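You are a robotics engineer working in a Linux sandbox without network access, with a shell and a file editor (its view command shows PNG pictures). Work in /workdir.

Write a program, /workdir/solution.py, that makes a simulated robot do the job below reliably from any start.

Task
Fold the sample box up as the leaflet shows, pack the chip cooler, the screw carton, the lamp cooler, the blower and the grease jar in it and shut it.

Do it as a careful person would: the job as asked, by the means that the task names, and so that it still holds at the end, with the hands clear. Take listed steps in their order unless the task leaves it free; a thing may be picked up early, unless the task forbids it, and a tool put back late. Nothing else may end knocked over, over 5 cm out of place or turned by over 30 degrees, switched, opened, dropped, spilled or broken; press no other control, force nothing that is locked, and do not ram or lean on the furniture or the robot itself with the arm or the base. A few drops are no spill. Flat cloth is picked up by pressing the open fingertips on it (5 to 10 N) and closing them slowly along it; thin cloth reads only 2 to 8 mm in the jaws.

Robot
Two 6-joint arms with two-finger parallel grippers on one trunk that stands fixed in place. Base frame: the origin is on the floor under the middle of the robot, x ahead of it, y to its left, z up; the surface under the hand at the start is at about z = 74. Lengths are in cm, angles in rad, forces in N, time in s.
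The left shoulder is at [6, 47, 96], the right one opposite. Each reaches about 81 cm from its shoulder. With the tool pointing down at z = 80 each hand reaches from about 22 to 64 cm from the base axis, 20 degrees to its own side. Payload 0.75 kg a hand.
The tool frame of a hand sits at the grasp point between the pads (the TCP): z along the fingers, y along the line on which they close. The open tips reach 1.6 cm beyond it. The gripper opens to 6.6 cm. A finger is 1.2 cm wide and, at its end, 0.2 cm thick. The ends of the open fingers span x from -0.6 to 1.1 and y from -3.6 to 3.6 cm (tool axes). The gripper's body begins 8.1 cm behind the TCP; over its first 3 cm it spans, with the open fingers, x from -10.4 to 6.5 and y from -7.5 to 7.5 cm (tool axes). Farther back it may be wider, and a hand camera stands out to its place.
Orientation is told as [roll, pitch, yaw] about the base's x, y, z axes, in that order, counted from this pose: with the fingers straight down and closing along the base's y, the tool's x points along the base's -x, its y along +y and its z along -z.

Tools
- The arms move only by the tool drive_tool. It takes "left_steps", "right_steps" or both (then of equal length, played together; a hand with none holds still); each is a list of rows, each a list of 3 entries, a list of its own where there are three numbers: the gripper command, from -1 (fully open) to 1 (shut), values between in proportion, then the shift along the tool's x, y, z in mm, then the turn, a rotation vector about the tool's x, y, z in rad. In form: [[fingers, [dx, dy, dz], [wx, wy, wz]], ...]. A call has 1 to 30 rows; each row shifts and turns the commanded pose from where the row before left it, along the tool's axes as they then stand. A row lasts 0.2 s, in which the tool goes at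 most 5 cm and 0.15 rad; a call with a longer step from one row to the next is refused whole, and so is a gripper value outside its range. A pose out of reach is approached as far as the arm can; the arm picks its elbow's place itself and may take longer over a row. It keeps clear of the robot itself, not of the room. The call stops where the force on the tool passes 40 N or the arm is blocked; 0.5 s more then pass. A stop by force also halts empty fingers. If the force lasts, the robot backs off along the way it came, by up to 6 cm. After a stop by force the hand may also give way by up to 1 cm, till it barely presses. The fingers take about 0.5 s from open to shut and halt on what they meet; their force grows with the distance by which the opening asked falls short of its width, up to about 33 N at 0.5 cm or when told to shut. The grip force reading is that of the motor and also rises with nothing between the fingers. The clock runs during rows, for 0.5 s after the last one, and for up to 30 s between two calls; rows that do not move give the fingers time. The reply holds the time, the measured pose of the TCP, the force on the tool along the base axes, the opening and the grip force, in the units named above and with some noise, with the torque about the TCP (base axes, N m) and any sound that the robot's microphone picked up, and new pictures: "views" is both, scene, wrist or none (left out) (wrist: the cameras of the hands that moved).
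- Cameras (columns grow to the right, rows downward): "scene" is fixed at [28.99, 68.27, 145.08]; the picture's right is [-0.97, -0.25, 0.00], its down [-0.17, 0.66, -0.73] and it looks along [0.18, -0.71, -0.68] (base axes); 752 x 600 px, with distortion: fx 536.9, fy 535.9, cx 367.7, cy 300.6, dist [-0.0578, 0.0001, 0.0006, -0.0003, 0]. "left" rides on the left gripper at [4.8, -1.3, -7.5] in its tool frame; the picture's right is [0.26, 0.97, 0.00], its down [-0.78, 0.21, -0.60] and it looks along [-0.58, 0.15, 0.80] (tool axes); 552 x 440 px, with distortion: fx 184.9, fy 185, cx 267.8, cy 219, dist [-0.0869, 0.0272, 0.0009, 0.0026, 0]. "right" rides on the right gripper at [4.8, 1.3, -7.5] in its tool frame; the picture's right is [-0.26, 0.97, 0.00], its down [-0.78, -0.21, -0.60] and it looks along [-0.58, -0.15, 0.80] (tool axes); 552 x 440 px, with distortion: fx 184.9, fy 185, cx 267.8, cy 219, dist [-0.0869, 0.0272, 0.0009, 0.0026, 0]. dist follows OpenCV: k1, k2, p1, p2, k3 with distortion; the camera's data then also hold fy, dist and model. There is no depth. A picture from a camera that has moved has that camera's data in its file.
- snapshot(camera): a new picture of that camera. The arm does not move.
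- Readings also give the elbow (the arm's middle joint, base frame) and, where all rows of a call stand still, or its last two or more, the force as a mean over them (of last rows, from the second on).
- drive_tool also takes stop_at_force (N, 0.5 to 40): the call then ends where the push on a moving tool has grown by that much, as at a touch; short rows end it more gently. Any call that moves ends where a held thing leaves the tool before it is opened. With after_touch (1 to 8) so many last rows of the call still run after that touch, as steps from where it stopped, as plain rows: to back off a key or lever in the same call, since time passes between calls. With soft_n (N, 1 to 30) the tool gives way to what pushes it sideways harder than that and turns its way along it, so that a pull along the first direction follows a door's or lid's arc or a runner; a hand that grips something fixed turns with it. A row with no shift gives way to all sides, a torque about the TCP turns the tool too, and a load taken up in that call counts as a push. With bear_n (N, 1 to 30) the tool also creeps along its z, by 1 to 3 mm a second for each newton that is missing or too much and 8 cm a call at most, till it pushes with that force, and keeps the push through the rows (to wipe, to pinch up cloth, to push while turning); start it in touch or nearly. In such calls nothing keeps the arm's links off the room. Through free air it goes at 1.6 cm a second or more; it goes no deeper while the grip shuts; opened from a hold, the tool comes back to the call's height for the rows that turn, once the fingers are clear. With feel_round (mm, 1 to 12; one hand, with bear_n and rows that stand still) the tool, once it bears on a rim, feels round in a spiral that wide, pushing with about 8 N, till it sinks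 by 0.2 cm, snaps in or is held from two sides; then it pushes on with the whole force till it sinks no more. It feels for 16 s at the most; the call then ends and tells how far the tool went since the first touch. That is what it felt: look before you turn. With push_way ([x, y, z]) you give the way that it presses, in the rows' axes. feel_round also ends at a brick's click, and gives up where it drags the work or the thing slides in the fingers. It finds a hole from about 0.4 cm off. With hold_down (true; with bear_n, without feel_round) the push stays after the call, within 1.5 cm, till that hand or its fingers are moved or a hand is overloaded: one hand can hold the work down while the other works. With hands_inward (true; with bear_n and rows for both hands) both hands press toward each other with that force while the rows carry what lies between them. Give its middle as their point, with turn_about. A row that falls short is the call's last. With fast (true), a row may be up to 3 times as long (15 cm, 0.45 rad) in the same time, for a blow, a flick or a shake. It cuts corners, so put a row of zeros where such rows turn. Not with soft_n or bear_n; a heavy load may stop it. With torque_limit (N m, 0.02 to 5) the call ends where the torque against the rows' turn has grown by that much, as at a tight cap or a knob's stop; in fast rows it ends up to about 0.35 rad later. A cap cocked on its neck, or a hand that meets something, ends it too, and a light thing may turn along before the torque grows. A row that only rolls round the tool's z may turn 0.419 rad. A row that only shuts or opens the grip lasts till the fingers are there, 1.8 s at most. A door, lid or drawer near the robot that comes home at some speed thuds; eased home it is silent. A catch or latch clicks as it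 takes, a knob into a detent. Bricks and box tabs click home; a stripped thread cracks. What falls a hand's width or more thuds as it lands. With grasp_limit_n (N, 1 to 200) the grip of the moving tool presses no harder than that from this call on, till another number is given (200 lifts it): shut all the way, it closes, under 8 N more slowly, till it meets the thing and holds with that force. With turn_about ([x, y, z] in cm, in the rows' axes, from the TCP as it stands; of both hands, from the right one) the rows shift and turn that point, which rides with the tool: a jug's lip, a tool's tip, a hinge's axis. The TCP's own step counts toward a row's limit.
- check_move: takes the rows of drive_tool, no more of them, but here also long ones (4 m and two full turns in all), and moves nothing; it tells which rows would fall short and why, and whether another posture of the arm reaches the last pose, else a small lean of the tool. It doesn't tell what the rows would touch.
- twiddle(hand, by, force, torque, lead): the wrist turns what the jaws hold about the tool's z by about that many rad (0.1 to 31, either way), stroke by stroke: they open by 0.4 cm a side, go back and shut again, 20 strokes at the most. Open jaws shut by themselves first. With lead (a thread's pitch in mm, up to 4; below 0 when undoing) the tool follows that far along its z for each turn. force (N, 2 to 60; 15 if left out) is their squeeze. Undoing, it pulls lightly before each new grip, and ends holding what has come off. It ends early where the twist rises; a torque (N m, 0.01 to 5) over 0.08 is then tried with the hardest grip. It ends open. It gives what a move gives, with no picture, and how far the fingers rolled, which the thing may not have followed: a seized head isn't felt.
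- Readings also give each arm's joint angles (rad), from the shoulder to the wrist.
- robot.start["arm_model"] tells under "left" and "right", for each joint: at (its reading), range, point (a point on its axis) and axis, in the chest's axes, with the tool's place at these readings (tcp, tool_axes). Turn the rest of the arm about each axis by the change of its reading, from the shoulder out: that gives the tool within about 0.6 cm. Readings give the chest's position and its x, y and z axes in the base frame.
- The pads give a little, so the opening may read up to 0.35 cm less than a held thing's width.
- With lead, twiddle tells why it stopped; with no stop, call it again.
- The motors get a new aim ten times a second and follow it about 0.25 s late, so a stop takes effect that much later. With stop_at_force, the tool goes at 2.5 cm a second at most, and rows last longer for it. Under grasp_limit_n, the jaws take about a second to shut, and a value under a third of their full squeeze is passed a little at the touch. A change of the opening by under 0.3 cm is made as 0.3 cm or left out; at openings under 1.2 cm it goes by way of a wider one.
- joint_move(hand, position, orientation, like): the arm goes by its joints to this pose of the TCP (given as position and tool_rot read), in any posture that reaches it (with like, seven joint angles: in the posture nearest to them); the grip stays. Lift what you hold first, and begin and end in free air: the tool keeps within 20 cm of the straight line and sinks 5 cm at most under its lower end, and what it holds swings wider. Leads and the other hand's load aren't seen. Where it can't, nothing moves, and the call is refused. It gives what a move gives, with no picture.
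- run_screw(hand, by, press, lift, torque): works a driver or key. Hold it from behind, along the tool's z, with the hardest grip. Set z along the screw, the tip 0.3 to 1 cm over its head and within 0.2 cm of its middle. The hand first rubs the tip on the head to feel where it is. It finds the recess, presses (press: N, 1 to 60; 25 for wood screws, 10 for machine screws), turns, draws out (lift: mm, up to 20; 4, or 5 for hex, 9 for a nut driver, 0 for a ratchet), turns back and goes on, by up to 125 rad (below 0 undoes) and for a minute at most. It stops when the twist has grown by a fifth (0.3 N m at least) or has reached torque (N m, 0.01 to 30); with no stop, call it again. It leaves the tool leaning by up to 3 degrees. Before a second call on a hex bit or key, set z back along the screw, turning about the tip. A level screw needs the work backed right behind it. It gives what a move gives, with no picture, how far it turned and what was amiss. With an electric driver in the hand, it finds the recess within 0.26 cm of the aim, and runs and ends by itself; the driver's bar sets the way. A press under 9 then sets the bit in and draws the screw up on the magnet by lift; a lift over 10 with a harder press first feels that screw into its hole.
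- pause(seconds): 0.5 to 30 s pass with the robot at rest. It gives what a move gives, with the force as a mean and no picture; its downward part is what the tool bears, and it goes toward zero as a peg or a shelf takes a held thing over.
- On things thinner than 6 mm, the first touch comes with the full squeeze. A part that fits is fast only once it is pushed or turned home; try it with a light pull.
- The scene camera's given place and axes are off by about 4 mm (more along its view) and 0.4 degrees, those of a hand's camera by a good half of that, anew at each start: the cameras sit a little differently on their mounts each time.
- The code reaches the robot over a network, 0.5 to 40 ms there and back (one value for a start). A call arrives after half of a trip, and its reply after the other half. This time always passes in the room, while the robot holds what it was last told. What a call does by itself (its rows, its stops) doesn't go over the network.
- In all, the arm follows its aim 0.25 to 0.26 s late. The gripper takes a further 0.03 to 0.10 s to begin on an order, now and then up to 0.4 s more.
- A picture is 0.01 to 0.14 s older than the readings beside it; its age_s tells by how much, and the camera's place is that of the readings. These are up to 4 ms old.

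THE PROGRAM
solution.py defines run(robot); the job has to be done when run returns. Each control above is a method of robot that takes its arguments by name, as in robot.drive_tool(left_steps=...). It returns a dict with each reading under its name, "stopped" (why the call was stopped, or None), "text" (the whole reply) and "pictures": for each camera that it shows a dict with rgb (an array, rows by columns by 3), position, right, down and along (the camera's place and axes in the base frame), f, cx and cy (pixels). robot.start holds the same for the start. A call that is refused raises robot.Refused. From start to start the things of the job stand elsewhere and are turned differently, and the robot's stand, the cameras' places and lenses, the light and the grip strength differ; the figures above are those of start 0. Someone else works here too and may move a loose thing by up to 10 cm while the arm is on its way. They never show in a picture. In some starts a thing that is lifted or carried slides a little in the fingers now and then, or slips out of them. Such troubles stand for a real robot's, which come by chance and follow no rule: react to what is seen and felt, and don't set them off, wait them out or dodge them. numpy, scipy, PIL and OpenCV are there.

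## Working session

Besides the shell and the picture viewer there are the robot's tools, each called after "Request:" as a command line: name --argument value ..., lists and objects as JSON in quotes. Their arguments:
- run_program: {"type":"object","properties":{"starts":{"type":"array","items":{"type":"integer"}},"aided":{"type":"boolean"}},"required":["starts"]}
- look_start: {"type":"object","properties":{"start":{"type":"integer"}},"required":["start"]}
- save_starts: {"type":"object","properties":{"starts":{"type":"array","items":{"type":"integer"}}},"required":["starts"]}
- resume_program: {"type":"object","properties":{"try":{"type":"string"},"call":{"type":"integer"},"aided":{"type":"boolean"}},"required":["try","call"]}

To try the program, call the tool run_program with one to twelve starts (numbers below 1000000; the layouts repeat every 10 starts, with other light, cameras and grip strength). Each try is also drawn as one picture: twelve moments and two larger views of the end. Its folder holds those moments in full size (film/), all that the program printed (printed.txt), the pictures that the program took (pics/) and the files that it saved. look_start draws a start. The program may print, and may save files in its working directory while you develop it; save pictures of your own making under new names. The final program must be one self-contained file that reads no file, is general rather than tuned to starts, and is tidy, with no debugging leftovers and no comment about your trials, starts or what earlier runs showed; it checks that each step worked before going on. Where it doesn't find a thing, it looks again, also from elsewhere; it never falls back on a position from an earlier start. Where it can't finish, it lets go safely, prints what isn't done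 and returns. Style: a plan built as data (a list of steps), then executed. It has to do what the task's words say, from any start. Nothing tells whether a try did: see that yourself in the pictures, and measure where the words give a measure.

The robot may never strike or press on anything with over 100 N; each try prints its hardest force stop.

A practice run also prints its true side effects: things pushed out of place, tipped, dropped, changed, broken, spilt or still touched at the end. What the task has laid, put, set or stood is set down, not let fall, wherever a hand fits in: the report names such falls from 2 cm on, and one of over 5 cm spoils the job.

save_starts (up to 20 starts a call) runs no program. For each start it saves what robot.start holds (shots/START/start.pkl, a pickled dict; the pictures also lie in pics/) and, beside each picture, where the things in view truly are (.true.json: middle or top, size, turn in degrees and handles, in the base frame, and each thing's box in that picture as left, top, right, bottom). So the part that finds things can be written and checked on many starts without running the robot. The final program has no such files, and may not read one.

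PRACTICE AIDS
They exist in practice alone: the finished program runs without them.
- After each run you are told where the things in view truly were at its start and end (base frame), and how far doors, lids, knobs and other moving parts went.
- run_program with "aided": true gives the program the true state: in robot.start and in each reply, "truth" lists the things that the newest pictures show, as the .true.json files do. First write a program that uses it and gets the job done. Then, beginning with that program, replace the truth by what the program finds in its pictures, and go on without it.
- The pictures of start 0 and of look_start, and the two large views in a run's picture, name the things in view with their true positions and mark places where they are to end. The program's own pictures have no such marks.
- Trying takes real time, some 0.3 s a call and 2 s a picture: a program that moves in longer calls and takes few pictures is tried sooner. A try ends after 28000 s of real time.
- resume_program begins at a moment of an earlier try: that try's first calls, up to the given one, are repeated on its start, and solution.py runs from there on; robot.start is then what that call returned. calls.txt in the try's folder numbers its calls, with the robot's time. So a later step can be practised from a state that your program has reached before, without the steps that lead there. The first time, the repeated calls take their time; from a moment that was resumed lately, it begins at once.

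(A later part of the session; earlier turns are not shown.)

View /workdir/runs/074_start1/film.png

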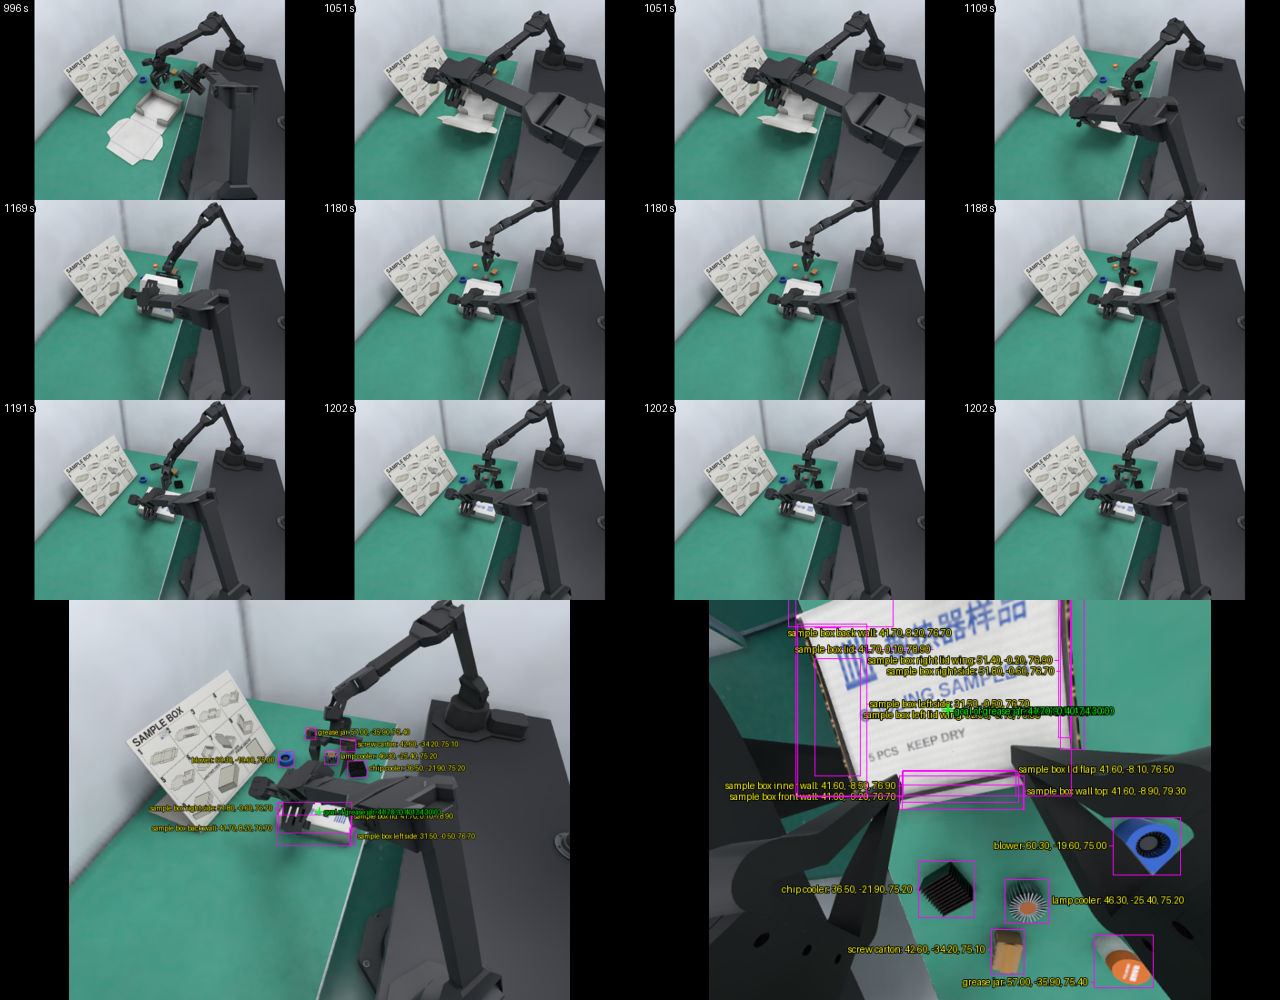

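```bash
cd /workdir/dev; cat base.py kin.py cam.py model.py job.py plan.py dbg.py mk.py
```

```text
import math
import re
import numpy as np
import cv2
from scipy.ndimage import map_coordinates
from scipy.optimize import least_squares
from scipy.spatial.distance import cdist
from scipy.spatial.transform import Rotation as Rot

R0 = np.diag([-1.0, 1.0, -1.0])
HANDS = ('left', 'right')
rad = math.radians


def unit(v):
    v = np.asarray(v, float)
    return v / np.linalg.norm(v)


def rotv(v):
    return Rot.from_rotvec(np.asarray(v, float)).as_matrix()


def logr(R):
    return Rot.from_matrix(R).as_rotvec()


def pose(R, p):
    T = np.eye(4)
    T[:3, :3] = R
    T[:3, 3] = p
    return T


def inv(T):
    return pose(T[:3, :3].T, -T[:3, :3].T @ T[:3, 3])


def xf(T, p):
    return np.asarray(p, float) @ T[:3, :3].T + T[:3, 3]


def frame(z, y):
    z = unit(z)
    y = np.asarray(y, float)
    y = unit(y - z * (y @ z))
    return np.column_stack([np.cross(y, z), y, z])


def read_pose(r, h):
    return pose(Rot.from_euler('xyz', r[h + '_tool_rot']).as_matrix() @ R0, r[h + '_position'])


def blend(A, B, t):
    return pose(A[:3, :3] @ rotv(t * logr(A[:3, :3].T @ B[:3, :3])), A[:3, 3] * (1 - t) + B[:3, 3] * t)


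def row(g, A, B):
    D = inv(A) @ B
    return [float(g), [float(v) for v in D[:3, 3] * 10], [float(v) for v in logr(D[:3, :3])]]


def nudge(x):
    """A small pose from six numbers: rotation vector, then shift."""
    return pose(rotv(x[:3]), x[3:])


def unnudge(T):
    return np.r_[logr(T[:3, :3]), T[:3, 3]]


def moved(T, shift):
    return pose(T[:3, :3], T[:3, 3] + shift)


def raised(T, h):
    return moved(T, [0, 0, h])


def backed(T, d):
    return T @ pose(np.eye(3), [0, 0, -d])
def rz(a):
    c, s = math.cos(a), math.sin(a)
    return np.array([[c, -s, 0], [s, c, 0], [0, 0, 1.0]])


def ry(a):
    c, s = math.cos(a), math.sin(a)
    return np.array([[c, 0, s], [0, 1.0, 0], [-s, 0, c]])


def wrap(a):
    return (a + math.pi) % (2 * math.pi) - math.pi


class Chain:
    """Kinematics of one arm: waist, shoulder, elbow, forearm roll, wrist pitch, wrist roll."""
    CRANK = 0.196

    def __init__(s, start, hand):
        m = start['arm_model'][hand]
        P = np.array(m['point'])
        s.S = P[1] + [0, 0, round(start['chest position'][2], 1)]
        s.L = [np.linalg.norm(P[3] - P[1]), np.linalg.norm(P[5] - P[3]), np.linalg.norm(np.array(m['tcp']) - P[5])]
        k = math.copysign(1, m['axis'][0][2])
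        s.sign = np.array([k, 1, 1, k, 1, k])
        s.range = np.sort(np.delete(np.array(m['range']), 2, 0) * s.sign[:, None], 1)

    def read(s, angles):
        return np.delete(np.array(angles), 2) * s.sign

    def links(s, q):
        Z = rz(q[0])
        E = s.S + Z @ ry(q[1] + s.CRANK)[:, 2] * s.L[0]
        F = Z @ ry(q[1] + q[2])
        W = E + F[:, 2] * s.L[1]
        G = F @ rz(q[3])
        R = G @ ry(q[4]) @ rz(q[5])
        return E, W, pose(R, W + R[:, 2] * s.L[2]), np.array([[0, 0, 1], Z[:, 1], Z[:, 1], F[:, 2], G[:, 1], R[:, 2]])

    def fk(s, q):
        return s.links(q)[2]

    def jacobian(s, q):
        E, W, T, A = s.links(q)
        return np.vstack([np.cross(A, T[:3, 3] - np.array([s.S, s.S, E, W, W, W])).T, A.T])

    def ik(s, T, near=None):
        """Joint angles for a tool pose, and by how much (cm) it lies beyond the arm's reach."""
        w = T[:3, 3] - T[:3, 2] * s.L[2] - s.S
        az, r, d = math.atan2(w[1], w[0]), math.hypot(w[0], w[1]), np.linalg.norm(w)
        over = d - (s.L[0] + s.L[1])
        d = min(d, s.L[0] + s.L[1] - 1e-3)
        a = math.atan2(r, w[2])
        a1 = a - math.acos(np.clip((s.L[0] ** 2 + d * d - s.L[1] ** 2) / (2 * s.L[0] * d), -1, 1))
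        a2 = a + math.acos(np.clip((s.L[1] ** 2 + d * d - s.L[0] ** 2) / (2 * s.L[1] * d), -1, 1))
        M = (rz(az) @ ry(a2)).T @ T[:3, :3]
        p, r1, r2 = math.acos(np.clip(M[2, 2], -1, 1)), math.atan2(M[1, 2], M[0, 2]), math.atan2(M[2, 1], -M[2, 0])
        q = np.array([az, a1 - s.CRANK, a2 - a1 + s.CRANK, r1, p, r2])
        if near is not None:
            alt = q * [1, 1, 1, 1, -1, 1] + [0, 0, 0, math.pi, 0, math.pi]
            both = [near + wrap(c - near) for c in (q, alt)]
            q = min(both, key=lambda c: np.abs(c - near).sum())
        return q, over
class Cam:
    def __init__(s, p):
        s.rgb = p.get('rgb')
        R = np.column_stack([p['right'], p['down'], p['along']])
        u, _, vt = np.linalg.svd(R)
        s.T = pose(u @ vt, p['position'])
        s.K = np.array([[p['f'], 0, p['cx']], [0, p.get('fy', p['f']), p['cy']], [0, 0, 1.0]])
        s.d = np.array(p.get('dist', np.zeros(5)), float)

    def pix(s, Pc):
        z = np.maximum(Pc[..., 2], 1e-3)
        x, y = Pc[..., 0] / z, Pc[..., 1] / z
        r2 = np.minimum(x * x + y * y, 6.0)
        k1, k2, p1, p2, k3 = s.d
        g = 1 + r2 * (k1 + r2 * (k2 + r2 * k3))
        return np.stack([s.K[0, 0] * (x * g + 2 * p1 * x * y + p2 * (r2 + 2 * x * x)) + s.K[0, 2],
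                         s.K[1, 1] * (y * g + p1 * (r2 + 2 * y * y) + 2 * p2 * x * y) + s.K[1, 2]], -1)

    def proj(s, P):
        return s.pix(xf(inv(s.T), P))

    def rays(s, uv):
        uv = np.asarray(uv, float).reshape(-1, 1, 2)
        n = cv2.undistortPointsIter(uv, s.K, s.d, None, None, (3, 30, 1e-7)).reshape(-1, 2)
        return np.c_[n, np.ones(len(n))] @ s.T[:3, :3].T

    def on_plane(s, uv, z):
        d = s.rays(uv)
        return s.T[:3, 3] + d * ((z - s.T[2, 3]) / d[:, 2])[:, None]
TABLE = 74.0
CARD = 0.28
HX, HY, WALL = 10.15, 8.65, 5.12


def mirrored(pts):
    return [(-x, y) for x, y in pts]


def whole(pts):
    return pts + mirrored(pts)[::-1]


SIDE = [(HX, -8.33), (15.27, -8.33), (15.27, 8.33), (HX, 8.33)]
EAR = [(10.45, 8.33), (15.08, 8.33), (15.08, 12.4), (14.2, 14.2), (10.45, 14.2)]
FRONT_EAR = [(10.45, -8.33), (15.08, -8.33), (15.08, -12.5), (14.2, -14.35), (10.45, -14.35)]
WING = [(9.65, 14.35), (10.9, 14.7), (12.2, 15.8), (13.97, 19.0), (13.97, 27.7), (9.65, 29.48)]
# name: (parent, a point on the crease, the way the panel runs from it, outline on the flat blank)
PANELS = {
    'base': (None, None, None, whole([(HX, -HY), (HX, HY)])),
    'near': ('base', (-HX, 0), (-1, 0), mirrored(SIDE)),
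    'far': ('base', (HX, 0), (1, 0), SIDE),
    'near_front': ('near', (0, -8.33), (0, -1), mirrored(FRONT_EAR)),
    'far_front': ('far', (0, -8.33), (0, -1), FRONT_EAR),
    'near_back': ('near', (0, 8.33), (0, 1), mirrored(EAR)),
    'far_back': ('far', (0, 8.33), (0, 1), EAR),
    'front': ('base', (0, -HY), (0, -1), whole([(10.22, -13.77), (10.22, -HY)])),
    'rim': ('front', (0, -13.77), (0, -1), whole([(9.9, -14.44), (9.9, -13.77)])),
    'inner': ('rim', (0, -14.44), (0, -1), whole([(9.75, -19.42), (9.75, -14.44)])),
    'back': ('base', (0, HY), (0, 1), whole([(HX, HY), (HX, 13.77)])),
    'lid': ('back', (0, 13.77), (0, 1), whole([(9.65, 13.77), (9.65, 30.05)])),
    'near_wing': ('lid', (-9.65, 0), (-1, 0), mirrored(WING)),
    'far_wing': ('lid', (9.65, 0), (1, 0), WING),
    'tuck': ('lid', (0, 30.05), (0, 1), whole([(9.15, 30.05), (8.0, 34.35)])),
}
NAMES = list(PANELS)
IX = {n: i for i, n in enumerate(NAMES)}
SLOT = [(3.8, -8.2), (7.4, -8.2), (7.4, -7.78), (3.8, -7.78)]


def outline(name):
    P = np.array(PANELS[name][3], float)
    Q = np.roll(P, -1, 0)
    return P if np.sum(P[:, 0] * Q[:, 1] - P[:, 1] * Q[:, 0]) > 0 else P[::-1]


OUTLINES = [outline(n) for n in NAMES]


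def panel_frames(B, q):
    """Where each panel's flat coordinates lie, for base pose B and crease angles q (degrees)."""
    F = [B]
    for i, n in enumerate(NAMES[1:], 1):
        parent, p, d, _ = PANELS[n]
        a = rad(q[i])
        c, s = math.cos(a), math.sin(a)
        u, w = np.array([d[0], d[1], 0.0]), np.array([0, 0, 1.0])
        R = np.eye(3) + (c - 1) * (np.outer(u, u) + np.outer(w, w)) + s * (np.outer(w, u) - np.outer(u, w))
        p = np.array([p[0], p[1], 0.0])
        F.append(F[IX[parent]] @ pose(R, p - R @ p))
    return np.array(F)


def edge_samples(gap=0.6):
    """Points on the cut edges (kind 0) and creases (kind 1): panel, x, y, outward x, y, kind."""
    out = []
    for i, P in enumerate(OUTLINES):
        for a, b in zip(P, np.roll(P, -1, 0)):
            L = np.linalg.norm(b - a)
            t = (b - a) / L
            n = np.array([t[1], -t[0]])
            k = max(1, int(L / gap))
            for f in (np.arange(k) + 0.5) / k:
                p = a + f * (b - a)
                other = [j for j, Q in enumerate(OUTLINES) if j != i and within(Q, (p + 0.03 * n)[None])[0]]
                if NAMES[i] == 'inner' and n[1] < -0.9 and 3.95 < abs(p[0]) < 7.3:
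                    p = p + 0.3 * n
                out.append([i, *p, *n, other[0] if other else -1])
    for sx in (1, -1):
        for x in np.arange(4.05, 7.2, 0.5):
            out += [[0, sx * x, SLOT[0][1], 0, 1, -1], [0, sx * x, SLOT[2][1], 0, -1, -1]]
        out += [[0, sx * SLOT[0][0], -7.97, sx, 0, -1], [0, sx * SLOT[1][0], -7.97, -sx, 0, -1]]
    return np.array(out)


def within(P, pts, margin=0.0):
    E = np.roll(P, -1, 0) - P
    N = np.c_[E[:, 1], -E[:, 0]] / np.linalg.norm(E, axis=1)[:, None]
    return np.all(pts @ N.T - np.sum(N * P, 1) < margin, axis=1)


EDGES = edge_samples()


def box_pose(x, y, yaw):
    return pose(rotv([0, 0, rad(yaw)]), [x, y, TABLE + CARD / 2])
class Failed(Exception):
    pass


class Bench:
    """The robot at its table: getting about, calibrating and keeping track of the box."""

    def __init__(s, robot):
        s.rig = Rig(robot)
        s.left, s.right = s.rig.left, s.rig.right
        s.box, s.scene, s.loose = None, None, np.array([[0, 0, 0.0]])

    def other(s, arm):
        return s.right if arm is s.left else s.left

    def things(s, without=()):
        return np.vstack([skin(s.box.frames(), without), s.loose]) if s.box else s.loose

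    def go(s, arm, goal, width=None, margin=1.5, **options):
        """Takes a hand to a pose through free air, by way of higher poses where the direct way isn't clear."""
        if arm.unsure:
            s.rig.settle(arm)
        things, start, best = s.things(), arm.aim, (-np.inf, None)
        gaps = {arm.width, arm.width if width is None else width}
        inward = unit(arm.chain.S - start[:3, 3]) * [1, 1, 0]
        for h, back in ((0, 0), (5, 0), (10, 0), (16, 0), (10, 10), (20, 12)):
            via = [pose(T[:3, :3], raised(T, h)[:3, 3] + back * inward) for T in (start, goal)] if h else []
            q = [arm.q_aim] + [arm.joints(T, None)[0] for T in via + [goal]]
            path = []
            for a, b in zip(q, q[1:]):
                n = 1 + int(span(arm.true(a), arm.true(b), 3.0) + 2 * np.abs(b - a).max())
                path += list(np.linspace(a, b, n + 1)[1:])
            room = [min(clearance(arm, c, g, things, s.other(arm)) for g in gaps) for c in path]
            worth = min(room) - min(margin, room[-1] - 0.1, clearance(arm, q[0], arm.width, things, s.other(arm)) - 0.1)
            if worth > best[0]:
                best = worth, path
            if worth >= 0:
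                break
        if best[0] < -0.5:
            note('tight way', round(best[0], 1))
        return s.rig.move({arm: [arm.true(c) for c in best[1]]}, **{'speed': 4.0, 'free': True, 'width': width, **options})

    def park(s, arm, **options):
        return s.go(arm, tip_pose(frame(lean(0, 0), [0, 1, 0]), [33, 44 * arm.side, 96]), **options)

    def view(s, camera):
        """A picture from a hand's camera or the scene's, placed as calibrated."""
        arm = s.rig.arms.get(camera)
        view = View(s.rig.robot.snapshot(camera=camera)['pictures'][camera], arm)
        if arm:
            view.T = arm.now @ view.seat @ arm.mount
        elif s.scene is not None:
            view.T = s.scene
        return view

    def survey_poses(s, arm, count):
        """Easy poses over the blank that differ as much as may be in their joint angles."""
        rng, options = np.random.default_rng(1), []
        for p in rng.uniform([-12, 5 * arm.side - 13, 6, -180, 0, -180], [12, 5 * arm.side + 13 + 8 * (arm.side > 0), 12, 180, 40, 180], (700, 6)):
            T = tip_pose(frame(lean(p[3], p[4]), lean(p[5], 90)), xf(s.box.pose, p[:3]))
            ahead = units(xf(inv(T), xf(s.box.pose, FLAT)) - [4.8, 0, -7.5])
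            if strain(arm, T) < 0.4 and np.sum((ahead[:, 2] > 0.6) & (ahead[:, 0] > -0.55)) > 80:
                options.append((T, arm.joints(T, None)[0] * [3, 3, 3, 1.5, 2, 1]))
        chosen = [options[0]]
        while len(chosen) < count:
            chosen.append(max(options, key=lambda o: min(np.linalg.norm(o[1] - c[1]) for c in chosen)))
        return [T for T, q in sorted(chosen, key=lambda o: o[1][5])]

    def survey(s):
        """Finds the flat blank and, by looking at it from many poses, how the arms differ from their readings."""
        for arm in (s.left, s.right):
            s.park(arm, width=OPEN)
        for attempt in range(4):
            s.scene, s.box = None, None
            scene = s.view('scene')
            s.box = Box(find_blank(scene))
            first = sight_blank(scene, s.box.pose, 0.005)
            if not first:
                continue
            sights, fingers = [(scene, *first)], []
            for arm in (s.right, s.left):
                views = []
                for T in s.survey_poses(arm, 8):
                    s.go(arm, T, margin=3, rest=1)
                    views.append(s.view(arm.hand))
                    seen = sight_blank(views[-1], s.box.pose, 0.1)
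                    sights += [(views[-1], *seen)] if seen else []
                fingers.append((views[0], sight_fingers(views)))
                s.park(arm)
            last = sight_blank(s.view('scene'), s.box.pose, 0.005)
            still = last and np.abs(xf(last[0] @ inv(first[0]), FLAT) - FLAT)[:, :2].max() < 0.4
            note('survey', [sum(v.arm is a for v, *_ in sights) for a in (s.left, s.right)], still)
            if still and all(sum(v.arm is a for v, *_ in sights) >= 5 for a in (s.left, s.right)):
                s.box = Box(calibrate([s.left, s.right], sights, fingers, s.box.state[:3]))
                s.scene = s.box.pose @ first[0]
                return
        raise Failed('the flat box was not found')

    def look(s, *arms, slid=1.0):
        """Updates the box's place and angles from the scene's camera and those of the given hands."""
        sights = [Sight(s.view(c)) for c in ['scene'] + [a.hand for a in arms]]
        before, tries = (s.box.state.copy(), s.box.doubt.copy()), []
        for doubt, shift in [(slid, (0, 0))] + [(3.0, (x, y)) for x in (0, -6, 6) for y in (0, -6, 6)]:
            s.box.state, s.box.doubt = before[0].copy(), before[1].copy()
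            s.box.state[:2] += shift
            count, share = s.box.fit(sights, doubt)
            tries.append((count, share, s.box.state, s.box.doubt))
            if slid <= 0.5 or (share > 0.6 and count > 120):
                break
        count, share, s.box.state, s.box.doubt = max(tries, key=lambda t: t[0])
        seen(s, sights, count, share, len(tries))
        return share
class Job(Closer):
    def release(s):
        s.unhold(s.right)


SIDES, ENDS, FRONT, SEAT, LID = (42, 20, 3), (40, 10, 0), (39, 4, -5), (42, 1, -15), (42, 0, 0)
PLAN = [
    ('survey',),
    ('fold_side', 'near', 28),
    ('fold_side', 'near', 82, SIDES),
    ('fold_side', 'far', 82, SIDES),
    ('move_box', ENDS),
    ('fold_ears', 'front', 88),
    ('fold_ears', 'back', 88),
    ('set_upright', 'far'),
    ('raise_front', FRONT),
    ('roll_front',),
    ('seat_front', SEAT),
    ('raise_lid', LID),
    ('fold_flap', 'near_wing', 84),
    ('fold_flap', 'far_wing', 84),
    ('fold_flap', 'tuck', 45),
    ('release',),
    ('lower_lid',),
    ('tuck_in',),
]
import pickle,base64,zlib
TN={'near':'left side','far':'right side','near_front':'left front ear','far_front':'right front ear','near_back':'left back ear','far_back':'right back ear','front':'front wall','rim':'wall top','inner':'inner wall','back':'back wall','lid':'lid','near_wing':'left lid wing','far_wing':'right lid wing','tuck':'lid flap'}
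TQ=np.zeros(15); TB=[0,0,0]; SHOTS=[]; BENCH=[]
def tq(r):
    for t in r.get('truth',[]):
        if t['name']=='sample box': TB[:]=[*t['centre'][:2],t['yaw']]
        for k,v in TN.items():
            if t['name']=='sample box '+v: TQ[IX[k]]=t['now']
    return TQ
SH=dict(zip(NAMES,'B n f nF fF nB fB F R I K L nW fW T'.split()))
def angles(q): return ' '.join(f"{SH[n]}{v:.0f}" for n,v in zip(NAMES,q) if abs(v)>1)
LINES=[]; TEXT=[]
def note(*a):
    line=f"{BENCH[0].rig.last['time_s']:.0f} "+' '.join(map(str,a)); LINES.append(line)

def seen(s,sights,count,share,tries):
    q=tq(s.rig.robot.lasttruth); b=s.box.state
    note(f"look#{len(SHOTS)} {count} {share:.2f}{'' if tries==1 else ' x%d'%tries} {np.round(b[:3],1)} {angles(b[3:])} | d{np.round(b[:3]-TB,1)} {angles(q)}")
    SHOTS.append(dict(state=b.copy(),doubt=s.box.doubt.copy(),truth=(list(TB),q.copy()),views=[dict(png=cv2.imencode('.png',v.view.rgb)[1],T=v.view.T,K=v.view.K,d=v.view.d) for v in sights]))
def tell(s,a,H,flip,tag):
    T=inv(H)@a.now; i,o=[xf(T,[.38,k*flip*a.gap/2,1.6])[::2] for k in(-1,1)]; r=s.rig.last
    note(f"{tag} {np.round(i,1)} {np.round(o,1)} gap{a.gap} g{r[a.hand+'_grip_force']} F{np.round(a.force)}",angles(tq(r)),np.round(TB,1),'STOP' if r['stopped'] else '')
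def torques(s,a,tag):
    r=s.rig.last; J=a.chain.jacobian(a.q); tau=J[:3].T@a.force/100+J[3:].T@np.array(r[a.hand+'_torque']); qc=a.chain.ik(a.cmd,a.q)[0]
    note(tag,'tau',np.round(tau,2),'K*dq',np.round((a.q-qc)*a.STIFF,2),'g',np.round(a.weight(a.q)[1:5],1),'way',a.way,'lever',np.round(J[2,1:3]),'err',np.round((a.q-a.q_aim)*1e3))
def where(s,a,tag):
    r=s.rig.last; B=inv(s.box.pose)
    note(f"{tag} {a.hand[0]} tip{np.round(xf(B@a.now,TIP),1)} err{np.round(xf(B@a.now,TIP)-xf(B@a.aim,TIP),1)} gap{a.gap} g{r[a.hand+'_grip_force']} F{np.round(a.force)}"+(f" o{s.other(a).force[2]:.0f}/{s.other(a).read[2,3]:.2f}" if s.other(a).push.any() else ''),angles(tq(r)),np.round(TB,1),'STOP' if r['stopped'] else '')
class Spy:
    def __init__(s,robot): s.robot=robot; s.start=robot.start; s.Refused=robot.Refused; s.lasttruth={}
    def __getattr__(s,k):
        f=getattr(s.robot,k)
        def call(**kw):
            r=f(**kw)
            if 'truth' in r: s.lasttruth=r; tq(r)
            if r.get('stopped'): note('STOP',r['stopped'][:90])
            odd={a:b for a,b in r.items() if a not in s.start and a not in('stopped','truth','text','pictures','taken') and 'mean' not in a and 'allow' not in a and not a.startswith('stopped')}
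            if odd: note('ODD',k,str(odd)[:250])
            return r
        return call
def dump(o):
    if isinstance(o,(Arm,Rig,Bench,Box,Chain)): return {'@':type(o).__name__,**{k:dump(v) for k,v in o.__dict__.items() if k not in('robot','last','left','right','arms')}}
    return o
def checkpoint(s,k):
    pickle.dump(dict(step=k,time=s.rig.last['time_s'],bench=dump(s),arms={h:dump(a) for h,a in s.rig.arms.items()},TQ=TQ,TB=TB),open(f'ck{k}.pkl','wb'))
def load(d):
    if isinstance(d,dict) and '@' in d:
        o=object.__new__(Job if d['@']=='Job' else globals()[d['@']]); o.__dict__.update({k:load(v) for k,v in d.items() if k!='@'}); return o
    return d
def restore(robot,blob):
    c=pickle.loads(zlib.decompress(base64.b64decode(blob))); s=load(c['bench']); g=s.rig
    g.robot,g.last,g.arms=robot,robot.start,{h:load(a) for h,a in c['arms'].items()}
    g.clicks=getattr(g,'clicks',0); s.left,s.right=g.left,g.right=g.arms['left'],g.arms['right']; TQ[:]=c['TQ']; TB[:]=c['TB']
    for a in g.arms.values(): a.update(robot.start); a.finger=0; a.unsure=bool(np.abs(a.push).sum()==0 and (a.width>6 or a.now[2,3]>84))
    return s,c['step']
def run(robot):
    np.set_printoptions(suppress=True,linewidth=200)
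    robot=Spy(robot)
    s,k0=restore(robot,BLOB) if BLOB else (Job(robot),0)
    BENCH[:]=[s]; SHOTS.clear(); LINES.clear()
    try:
        for k,(name,*args) in list(enumerate(PLAN))[k0:UNTIL]:
            note('==',k,name,*args); getattr(s,name)(*args); checkpoint(s,k+1)
    except Failed as e: print('FAILED',e)
    finally:
        pickle.dump(SHOTS,open('shots.pkl','wb')); open('notes.txt','w').write('\n'.join(LINES)+'\n')
        if VERBOSE: print('\n'.join(LINES[-3:]))
#!/usr/bin/env python3
"""mk.py [until] [run step] [-v]: builds the dev solution, optionally resuming from a checkpoint"""
import sys,pickle,base64,zlib,glob,os
os.chdir(os.path.dirname(os.path.abspath(__file__)))
a=[x for x in sys.argv[1:] if x!='-v']; blob=None
if len(a)>1:
    d=glob.glob(f'../runs/{a[1]}*')[0]; raw=open(f'{d}/ck{a[2]}.pkl','rb').read(); t=pickle.loads(raw)['time']; blob=base64.b64encode(zlib.compress(raw)).decode()
    c=[l.split() for l in open(d+'/calls.txt') if l[0].isdigit()]
    print('resume',os.path.basename(d),[' '.join(l) for l in c if abs(float(l[1])-t)<.06],t)
parts=[f for f in open('parts.txt').read().split()]
src='\n\n'.join(open(p+'.py').read() for p in parts+['dbg'])
open('../solution.py','w').write(src+f"\nUNTIL={a[0] if a else 99}\nVERBOSE={'-v' in sys.argv}\nBLOB={blob!r}\n")
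compile(open('../solution.py').read(),'s','exec')
```

```bash
cd /workdir/dev; cat see.py track.py room.py
```

```text
class View(Cam):
    """A picture with the maps that tell card from table, and the arm's joints when it was taken."""

    def __init__(s, p, arm=None):
        super().__init__(p)
        f = cv2.GaussianBlur(s.rgb.astype(np.float32), (0, 0), 0.7)
        s.white, s.light = f.min(2), f.max(2)
        s.green = np.clip(((f[..., 1] - f[..., 0]) / (f[..., 1] + 10) - 0.12) / 0.12, 0, 1) * np.clip((f[..., 1] - 25) / 15, 0, 1)
        s.card = np.clip((s.white - 70) / 50, 0, 1) * (1 - s.green) - s.green
        s.arm, s.given = arm, s.T.copy()
        if arm:
            s.q, s.gap, s.seat = arm.q.copy(), arm.gap, inv(arm.read) @ s.given

    def sees(s, P):
        Pc = xf(inv(s.T), P)
        uv = s.pix(Pc)
        inside = np.all((uv > 4) & (uv < np.array(s.white.shape[::-1]) - 5), -1)
        return uv, inside & (Pc[..., 2] > 1.5) & (np.hypot(Pc[..., 0], Pc[..., 1]) < 2.2 * Pc[..., 2])

    def normals(s, P, along, out):
        """Pixels of edge points, and the edge's outward normal in the picture."""
        uv = s.proj(P)
        t = s.proj(P + 0.02 * along) - uv
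        n = np.c_[t[:, 1], -t[:, 0]] / (np.linalg.norm(t, axis=1)[:, None] + 1e-9)
        return uv, n * np.sign(np.sum(n * (s.proj(P + 0.02 * out) - uv), 1))[:, None]


def sample(img, uv):
    return map_coordinates(img, [uv[..., 1], uv[..., 0]], order=1, mode='nearest')


def find_steps(img, uv, n, reach, gate=None):
    """Strongest fall of brightness along each normal: its pixel and its height."""
    t = np.arange(-reach - 1, reach + 1.1, 0.5)
    S = uv[:, None] + t[None, :, None] * n[:, None]
    v = sample(img, S)
    fall = v[:, :-4] - v[:, 4:]
    worth = fall if gate is None else fall * sample(gate, S[:, 2:-2] + 2.5 * n[:, None])
    k, i = np.clip(worth.argmax(1), 1, fall.shape[1] - 2), np.arange(len(uv))
    a, b, c = fall[i, k - 1], fall[i, k], fall[i, k + 1]
    off = t[2:-2][k] + 0.5 * np.clip((c - a) / (2 * (2 * b - a - c) + 1e-6), -1, 1)
    return uv + off[:, None] * n, worth[i, k]


CUT = EDGES[EDGES[:, 5] < 0]
FLAT = np.c_[CUT[:, 1:3], np.full(len(CUT), CARD / 2)]
FLAT_OUT = np.c_[CUT[:, 3:5], np.zeros(len(CUT))]
FLAT_ALONG = np.cross([0, 0, 1.0], FLAT_OUT)


def blank_score(view, B, band):
    """How well a flat blank at B has card inside its outline and table outside."""
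    total = 0
    for sign in (1, -1):
        uv, ok = view.sees(xf(B, FLAT - sign * band * FLAT_OUT))
        uv = np.rint(uv[ok]).astype(int)
        total += sign * view.card[uv[:, 1], uv[:, 0]].sum()
    return total


def find_blank(view):
    """The flat blank's place, searched for over the whole table."""
    best = []
    for yaw in range(-60, 61, 5):
        best += [(blank_score(view, box_pose(x, y, yaw), 1.5), x, y, yaw) for x in range(30, 62, 2) for y in range(-20, 26, 2)]
    p = np.array(max(best)[1:], float)
    steps = np.array(list(np.ndindex(5, 5, 5))) - 2.0
    for size in (0.6, 0.25):
        p = max(p + steps * size * [1, 1, 2.5], key=lambda c: blank_score(view, box_pose(*c), 1.5 * size))
    return p


def sight_blank(view, B, turn):
    """The camera's pose against the flat blank and the weight of that measurement, or None."""
    start, pivot = view.T.copy(), pose(np.eye(3), -view.seat[:3, :3].T @ view.seat[:3, 3] if view.arm else [0, 0, 0])
    steps = np.array(list(np.ndindex(7, 7, 7))) / 3 - 1
    for size in (turn, turn / 3):
        T = view.T
        trials = [T @ pivot @ pose(rotv(w * size), [0, 0, 0]) @ inv(pivot) for w in steps]
        view.T = max(trials, key=lambda C: blank_score(view, T @ inv(C) @ B, 0.3 + 8 * size))
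    P, along, out = xf(B, FLAT), FLAT_ALONG @ B[:3, :3].T, FLAT_OUT @ B[:3, :3].T
    for reach in (12, 8, 5, 3, 2):
        uv, n = view.normals(P, along, out)
        hit, height = find_steps(view.white, uv, n, reach, view.green)
        ok, T = (height > 30) & view.sees(P)[1], view.T
        if ok.sum() < 45:
            return None

        def residuals(x):
            miss = np.sum((view.pix(xf(inv(T @ nudge(x)), P[ok])) - hit[ok]) * n[ok], 1)
            return np.r_[miss, unnudge(inv(start) @ T @ nudge(x)) * [10, 10, 10, 0.5, 0.5, 0.5]]
        fit = least_squares(residuals, np.zeros(6), loss='cauchy', f_scale=max(0.5, reach / 5))
        view.T = T @ nudge(fit.x)
    if np.median(np.abs(fit.fun)) > 0.4:
        return None
    spread = np.linalg.inv(fit.jac.T @ fit.jac) + np.diag([0.001] * 3 + [0.03] * 3) ** 2
    return inv(B) @ view.T, np.linalg.cholesky(np.linalg.inv(spread)).T


def finger_outline(gap):
    """Points on the fingertips' outline as a hand's camera sees it, and the way it runs (tool frame)."""
    P, along = [], []
    for side in (1, -1):
        a, b = np.array([-0.154, side * gap / 2, 1.6]), np.array([0.906, side * gap / 2, 1.6])
        for p, q in [(a + [-0.3, 0, -1.6], a), (a, b), (b, b + [0.2, side * 1.1, -1.6])]:
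            P += [p + (q - p) * t for t in np.linspace(0.2, 0.8, 5)]
            along += [side * (q - p)] * 5
    return np.array(P), np.array(along)


def sight_fingers(views):
    """Where the open fingertips' outline lies in a hand's pictures: points, pixels and normals."""
    view, P, along = views[0], *finger_outline(OPEN)
    light = np.percentile([v.light for v in views], 75, axis=0)
    shift = np.zeros(3)
    for reach in (8, 5, 3, 2):
        def pixels(x, Q=P):
            return view.pix(xf(inv(view.seat), Q) - x)
        uv = pixels(shift)
        t = pixels(shift, P + 0.01 * along) - uv
        n = np.c_[-t[:, 1], t[:, 0]] / np.linalg.norm(t, axis=1)[:, None]
        hit, height = find_steps(light, uv, n, reach)
        ok = height > 20
        shift = least_squares(lambda x: np.r_[np.sum((pixels(x) - hit) * n, 1)[ok], x], shift, loss='soft_l1', f_scale=0.5).x
    return P[ok], hit[ok], n[ok]


def calibrate(arms, sights, fingers, place):
    """Fits the blank's place and each arm's joint offsets, shift and camera mount to all sightings."""
    prior = np.array([0.015, 0.015, 0.015, 0.05, 0.05, 0.08, 0.4, 0.4, 0.15, 0.005, 0.005, 0.005, 0.25, 0.25, 0.35])

    def apply(x):
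        for a, p in zip(arms, x[3:].reshape(-1, 15) * prior):
            a.offsets, a.shift, a.mount = p[:6], p[6:9], nudge(p[9:])
        return box_pose(*(place + x[:3]))

    def residuals(x):
        B, out = apply(x), [x[3:]]
        for view, C, weight in sights:
            if view.arm:
                out.append(weight @ unnudge(inv(B @ C) @ view.arm.true(view.q) @ view.seat @ view.arm.mount))
            else:
                out.append(unnudge(inv(view.given) @ B @ C) / [0.007, 0.007, 0.007, 0.4, 0.4, 0.7])
        for view, (P, hit, n) in fingers:
            out.append(np.sum((view.pix(xf(inv(view.seat @ view.arm.mount), P)) - hit) * n, 1) / 0.8)
        return np.concatenate(out)
    x = least_squares(residuals, np.zeros(3 + 15 * len(arms)), diff_step=None, x_scale=1.0).x
    x = least_squares(residuals, x, loss='soft_l1', f_scale=2.0).x
    apply(x)
    return place + x[:3]
def sides_of(P):
    return [(P[k % len(P)], P[(k + 1) % len(P)]) for k in range(6)]


FACES = np.array([[[[*a, z], [*b, z]] for a, b in sides_of(P)] for P in OUTLINES for z in (-CARD / 2, CARD / 2)])
OWNER = np.repeat(np.arange(len(NAMES)), 2)


def cut_edges():
    """The blank's cut edges, which are brown: panel, both ends and the outward normal."""
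    out = []
    for i, P in enumerate(OUTLINES):
        for a, b in sides_of(P)[:len(P)]:
            n = unit([b[1] - a[1], a[0] - b[0]])
            if not any(within(Q, ((a + b) / 2 + 0.03 * n)[None])[0] for Q in OUTLINES):
                out.append([i, *a, 0, *b, 0, *n, 0])
    out = np.array(out)
    return out[:, 0].astype(int), out[:, 1:].reshape(-1, 3, 3)


CUT_OWNER, CUT_LINES = cut_edges()


def units(V):
    return V / (np.linalg.norm(V, axis=-1, keepdims=True) + 1e-12)


def cover(F, eye, rays):
    """How deep (rad) each ray lies within the box's silhouette; below zero it misses the box."""
    M = F[OWNER]
    V = np.einsum('fij,fekj->kefi', M[:, :3, :3], FACES) + M[:, :3, 3] - eye
    N = units(np.cross(V[0], V[1])) * np.sign(np.sum(M[:, :3, 2] * V[0, 0], 1))[:, None]
    return (N.astype(np.float32).reshape(-1, 3) @ rays.T).reshape(6, len(M), -1).min(0).max(0)


def off_cut(F, eye, rays):
    """How far (rad) each ray passes from the nearest cut edge that faces the camera."""
    M = F[CUT_OWNER]
    A, B, out = np.einsum('fij,fkj->kfi', M[:, :3, :3], CUT_LINES)
    A, B = A + M[:, :3, 3] - eye, B + M[:, :3, 3] - eye
    facing = np.sum(out * units(A + B), 1) < 0.1
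    A, B = units(A[facing]), units(B[facing])
    N = units(np.cross(A, B))
    beyond = np.minimum(0, np.minimum(np.cross(N, A) @ rays.T, np.cross(B, N) @ rays.T))
    return np.hypot(N @ rays.T, beyond).min(0, initial=1.0)


class Sight:
    """What a picture tells of the box: rays to card and table, to their boundary and to brown edges."""

    def __init__(s, view):
        s.view, s.eye, s.pixel = view, view.T[:3, 3], 1 / view.K[0, 0]
        f = cv2.GaussianBlur(view.rgb.astype(np.float32), (0, 0), 1.0)
        rows, cols = np.mgrid[4:f.shape[0] - 4:7, 4:f.shape[1] - 4:7].reshape(2, -1)
        label, (rays, near) = view.card[rows, cols], s.cast(np.c_[cols, rows])
        keep = near & (np.abs(label) > 0.5)
        s.grid, s.label = rays[keep], label[keep]
        tint = f[..., 1] - f[..., 0]
        uv, n = s.ridges(np.hypot(*np.gradient(tint)), tint, 4.0)
        inside = uv - 4 * n
        good = (sample(view.green, uv + 3 * n) > 0.8) & (sample(view.card, inside) > 0.3) & (sample(view.light, uv - 2 * n) > 70)
        uv, n = [v[good][::1 + good.sum() // 600] for v in (uv, n)]
        (s.edge, near), beyond = s.cast(uv), s.cast(uv + 2 * n)[0]
        s.edge, s.beyond = s.edge[near], beyond[near]
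        s.band = np.linalg.norm(s.edge - s.beyond, axis=1)
        warm = (f[..., 0] - f[..., 2]) / (f[..., 0] + 20)
        thin = cv2.morphologyEx(np.maximum(warm, -0.03), cv2.MORPH_TOPHAT, np.ones((13, 13), np.uint8))
        crest = (thin > 0.08) & (view.light > 50) & (view.white < 220) & (thin >= 0.9 * cv2.dilate(thin, np.ones((3, 3), np.uint8)))
        uv = np.argwhere(crest)[:, ::-1]
        s.brown = s.cast(uv[::1 + len(uv) // 400])[0]

    def cast(s, uv):
        """Unit rays through pixels, and whether they meet the table where the work goes on."""
        d = units(s.view.rays(uv)) if len(uv) else np.zeros((0, 3))
        P = s.eye + d * ((TABLE - s.eye[2]) / np.minimum(d[:, 2], -1e-3))[:, None]
        return d.astype(np.float32), (P[:, 0] > 15) & (P[:, 0] < np.where(np.abs(P[:, 1]) < 24, 65, 72)) & (np.abs(P[:, 1]) < 61)

    @staticmethod
    def ridges(slope, tint, least):
        """Pixels where the tint changes fastest, and the way in which it grows."""
        at = np.argwhere(slope > least)
        uv = at[:, ::-1].astype(float)
        n = units(np.stack(np.gradient(tint)[::-1], -1)[at[:, 0], at[:, 1]])
        a, b, c = [sample(slope, uv + k * n) for k in (-1, 0, 1)]
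        top = (b >= a) & (b > c)
        return (uv + n * ((c - a) / (2 * (2 * b - a - c) + 1e-6))[:, None])[top], n[top]

    def score(s, F, blur):
        near = np.exp(-(off_cut(F, s.eye, s.brown) / blur) ** 2).sum()
        return s.label[cover(F, s.eye, s.grid) > 0].sum() + 0.15 * near

    def misses(s, F):
        return np.r_[cover(F, s.eye, s.beyond) + s.band, off_cut(F, s.eye, s.brown)] / s.pixel


class Box:
    """The box's place (x, y, yaw) and its crease angles, as last seen or expected."""

    def __init__(s, place):
        s.state = np.r_[place, np.zeros(len(NAMES))]
        s.doubt = np.zeros(len(s.state))

    def __getitem__(s, name):
        return s.state[3 + IX[name]]

    def expect(s, name, angle, doubt):
        s.state[3 + IX[name]], s.doubt[3 + IX[name]] = angle, doubt

    @property
    def pose(s):
        return box_pose(*s.state[:3])

    def frames(s, state=None, **angles):
        state = (s.state if state is None else state).copy()
        for name, angle in angles.items():
            state[3 + IX[name]] = angle
        return panel_frames(box_pose(*state[:3]), state[3:])

    def fit(s, sights, slid=1.5):
        """Fits the state to the sights; returns how many boundary points agree with it, and their share."""
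        s.doubt[:3] = slid, slid, 3 * slid
        free, start = np.flatnonzero(s.doubt > 0), s.state.copy()
        doubt = s.doubt[free]

        def state(x):
            full = start.copy()
            full[free] += x * doubt
            return full

        def worth(x, blur):
            F = s.frames(state(x))
            return sum(v.score(F, blur) for v in sights) - 1.5 * x @ x
        x = np.zeros(len(free))
        for size, blur in ((0.7, 0.06), (0.5, 0.05), (0.25, 0.03), (0.1, 0.02)):
            for k in np.flatnonzero(np.r_[[True] * 3, doubt[3:] > 4]):
                x = max((x + size * j * np.eye(len(x))[k] for j in range(-3, 4)), key=lambda c: worth(c, blur))
        for scale in (4.0, 1.5, 0.8):
            def residuals(c):
                F = s.frames(state(c))
                m = np.concatenate([v.misses(F) for v in sights]) / scale
                return np.r_[0.5 * m / np.sqrt(1 + m * m / 4), c]
            x = least_squares(residuals, x, jac=lambda c: slopes(residuals, c, 0.004), max_nfev=8).x
        J = slopes(residuals, x, 0.02)
        s.state, s.spread = state(x), np.zeros(len(start))
        s.spread[free] = np.sqrt(np.diag(np.linalg.inv(J.T @ J))) * doubt
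        s.doubt[free] = np.clip(3 * s.spread[free], 2, doubt)
        F = s.frames()
        m = np.abs(np.concatenate([v.misses(F)[:len(v.edge)] for v in sights]))
        return np.sum(m < 2), np.sum(m < 2) / max(1, np.sum(m < 20))


def slopes(f, x, step):
    y = f(x)
    return np.array([(f(x + step * e) - y) / step for e in np.eye(len(x))]).T
STAND_X, STAND_Z, TABLE_EDGE, LEAFLET_X = 18.3, 83.3, 28.3, 66.0


def hand_boxes(side):
    """The hand behind its fingers as boxes in the tool frame: rail, camera, drive housing, wrist."""
    return np.array([[[-2.5, -7.5, -9.5], [2.0, 7.5, -7.0]],
                     [[2.0, -1.4 * side - 1, -9.0], [6.4, -1.4 * side + 1, -6.8]],
                     [[-11.5, -2.3, -12.5], [-2.0, 2.3, -8.5]],
                     [[-3.0, -3.2, -22.0], [3.0, 3.2, -9.5]]])


def hand_points(side):
    return np.array([lo + (hi - lo) * np.array(k) / 2 for lo, hi in hand_boxes(side) for k in np.ndindex(3, 3, 3)])


def body_gap(T, side, P):
    """How far points stay from the hand's body."""
    Q = xf(inv(T), P)[:, None]
    lo, hi = hand_boxes(side).transpose(1, 0, 2)
    return np.linalg.norm(np.maximum(np.maximum(lo - Q, Q - hi), 0), axis=2).min()


def finger_gap(T, gap, P):
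    """About how far points stay from the fingers; below zero they are inside one."""
    x, y, z = xf(inv(T), P).T
    back = 1.6 - z
    return np.max([-back, back - 9, gap / 2 - np.abs(y), 0.94 * (np.abs(y) - gap / 2 - np.minimum(0.2 + 0.36 * back, 2.4)),
                   0.96 * (np.abs(x - 0.38) - np.minimum(0.53 + 0.3 * back, 2.5))], 0).min()


def panel_points(pitch=1.0):
    out = [np.c_[EDGES[:, :3]]]
    for i, P in enumerate(OUTLINES):
        G = np.stack(np.meshgrid(*[np.arange(a + pitch / 2, b, pitch) for a, b in zip(P.min(0), P.max(0))]), -1).reshape(-1, 2)
        G = G[within(P, G)]
        out.append(np.c_[np.full(len(G), i), G])
    return np.vstack(out)


SKIN = panel_points()


def skin(F, without=()):
    """Points all over the box for panel frames F, leaving out the named panels."""
    S = SKIN[~np.isin(SKIN[:, 0], [IX[n] for n in without])]
    M = F[S[:, 0].astype(int)]
    return M[:, :3, 0] * S[:, 1:2] + M[:, :3, 1] * S[:, 2:3] + M[:, :3, 3]


def short_of(value, wanted, unit=1.0):
    return max(0.0, (wanted - value) / unit) ** 2


def strain(arm, T, things=None):
    """How awkward a pose is for an arm: about 1 for each limit that it comes near."""
    q, over = arm.joints(T, None)
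    P = xf(T, hand_points(arm.side))
    cost = short_of(-over, 9, 3) + short_of(q[4], 0.4, 0.15) + short_of(1.9, q[4], 0.15) + short_of(1.1, q[1], 0.07)
    cost += short_of(2.7, abs(q[5]), 0.2) + short_of(1.6, abs(q[3]), 0.6) + short_of(room_gap(P), 2.5, 1)
    if things is not None:
        cost += short_of(body_gap(T, arm.side, things), 2, 1)
    return cost


def effort(arm, poses, things=None):
    """The mean strain along a path, and much more where a wrist joint would have to pass its end."""
    turns = np.diff([arm.joints(T, None)[0] for T in poses], axis=0)
    return np.mean([strain(arm, T, things) for T in poses]) + 20 * np.any(np.abs(turns) > 3.0)


def room_gap(P):
    """How far points stay from the table, the robot's stand and the leaflet."""
    x, y, z = P.T
    leaflet = np.maximum(np.abs(y) - 23, 0.9 * (LEAFLET_X + 0.4 * (z - TABLE) - x))
    return np.min([z - TABLE, np.maximum(x - STAND_X, z - STAND_Z), leaflet])


def arm_line(arm, q):
    """Points along the forearm and the hand."""
    E, W, T, _ = arm.chain.links(q + arm.offsets)
    return np.vstack([np.linspace(E, W, 8), np.linspace(W, xf(T, [0, 0, -9]), 4)[1:]])


def crowding(arm, T, other, poses):
    """About 1 where an arm at this pose comes too near the other arm at any of its poses."""
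    swept = np.vstack([np.vstack([xf(P, hand_points(other.side)), arm_line(other, other.joints(P, None)[0])]) for P in poses])
    return short_of(body_gap(T, arm.side, swept), 5, 1.5) + short_of(cdist(arm_line(arm, arm.joints(T, None)[0]), swept).min(), 10, 2)


def clearance(arm, q, gap, things, other):
    """The least distance of an arm from the room, the given points and the other arm."""
    T, line = arm.true(q), arm_line(arm, q)
    P = xf(T, np.vstack([hand_points(arm.side), [[0.38, y * gap / 2, 1.6] for y in (-1, 1)]]))
    Q = np.vstack([xf(other.aim, hand_points(other.side)), other.aim[:3, 3]])
    far = arm_line(other, other.q_aim)
    return min(room_gap(P), body_gap(T, arm.side, things), finger_gap(T, gap, things), cdist(line[:8], things).min() - 4,
               body_gap(T, arm.side, Q) - 2, body_gap(T, arm.side, far) - 5, cdist(line, far).min() - 10)


def crease(F, name, at):
    """Frame on a crease: x runs out along the flat flap, z is the normal of the panel it hangs on."""
    parent, p, d, _ = PANELS[name]
    return F[IX[parent]] @ pose(rz(math.atan2(d[1], d[0])), (p[0], at, 0) if d[0] else (at, p[1], 0))


def astride(H, u, w, lean, gap, flip, finger=-1):
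    """Tool pose with the jaws across a crease, leaning inward, the inner (-1) or outer (1) fingertip at (u, w)."""
    R = ry(-rad(lean)) @ frame([0, 0, -1], [flip, 0, 0])
    w += 0.2 * max(0.0, -finger * math.sin(rad(lean)))
    return H @ tip_pose(R, [u, 0, w], TIP + [0, finger * flip * gap / 2, 0])
```

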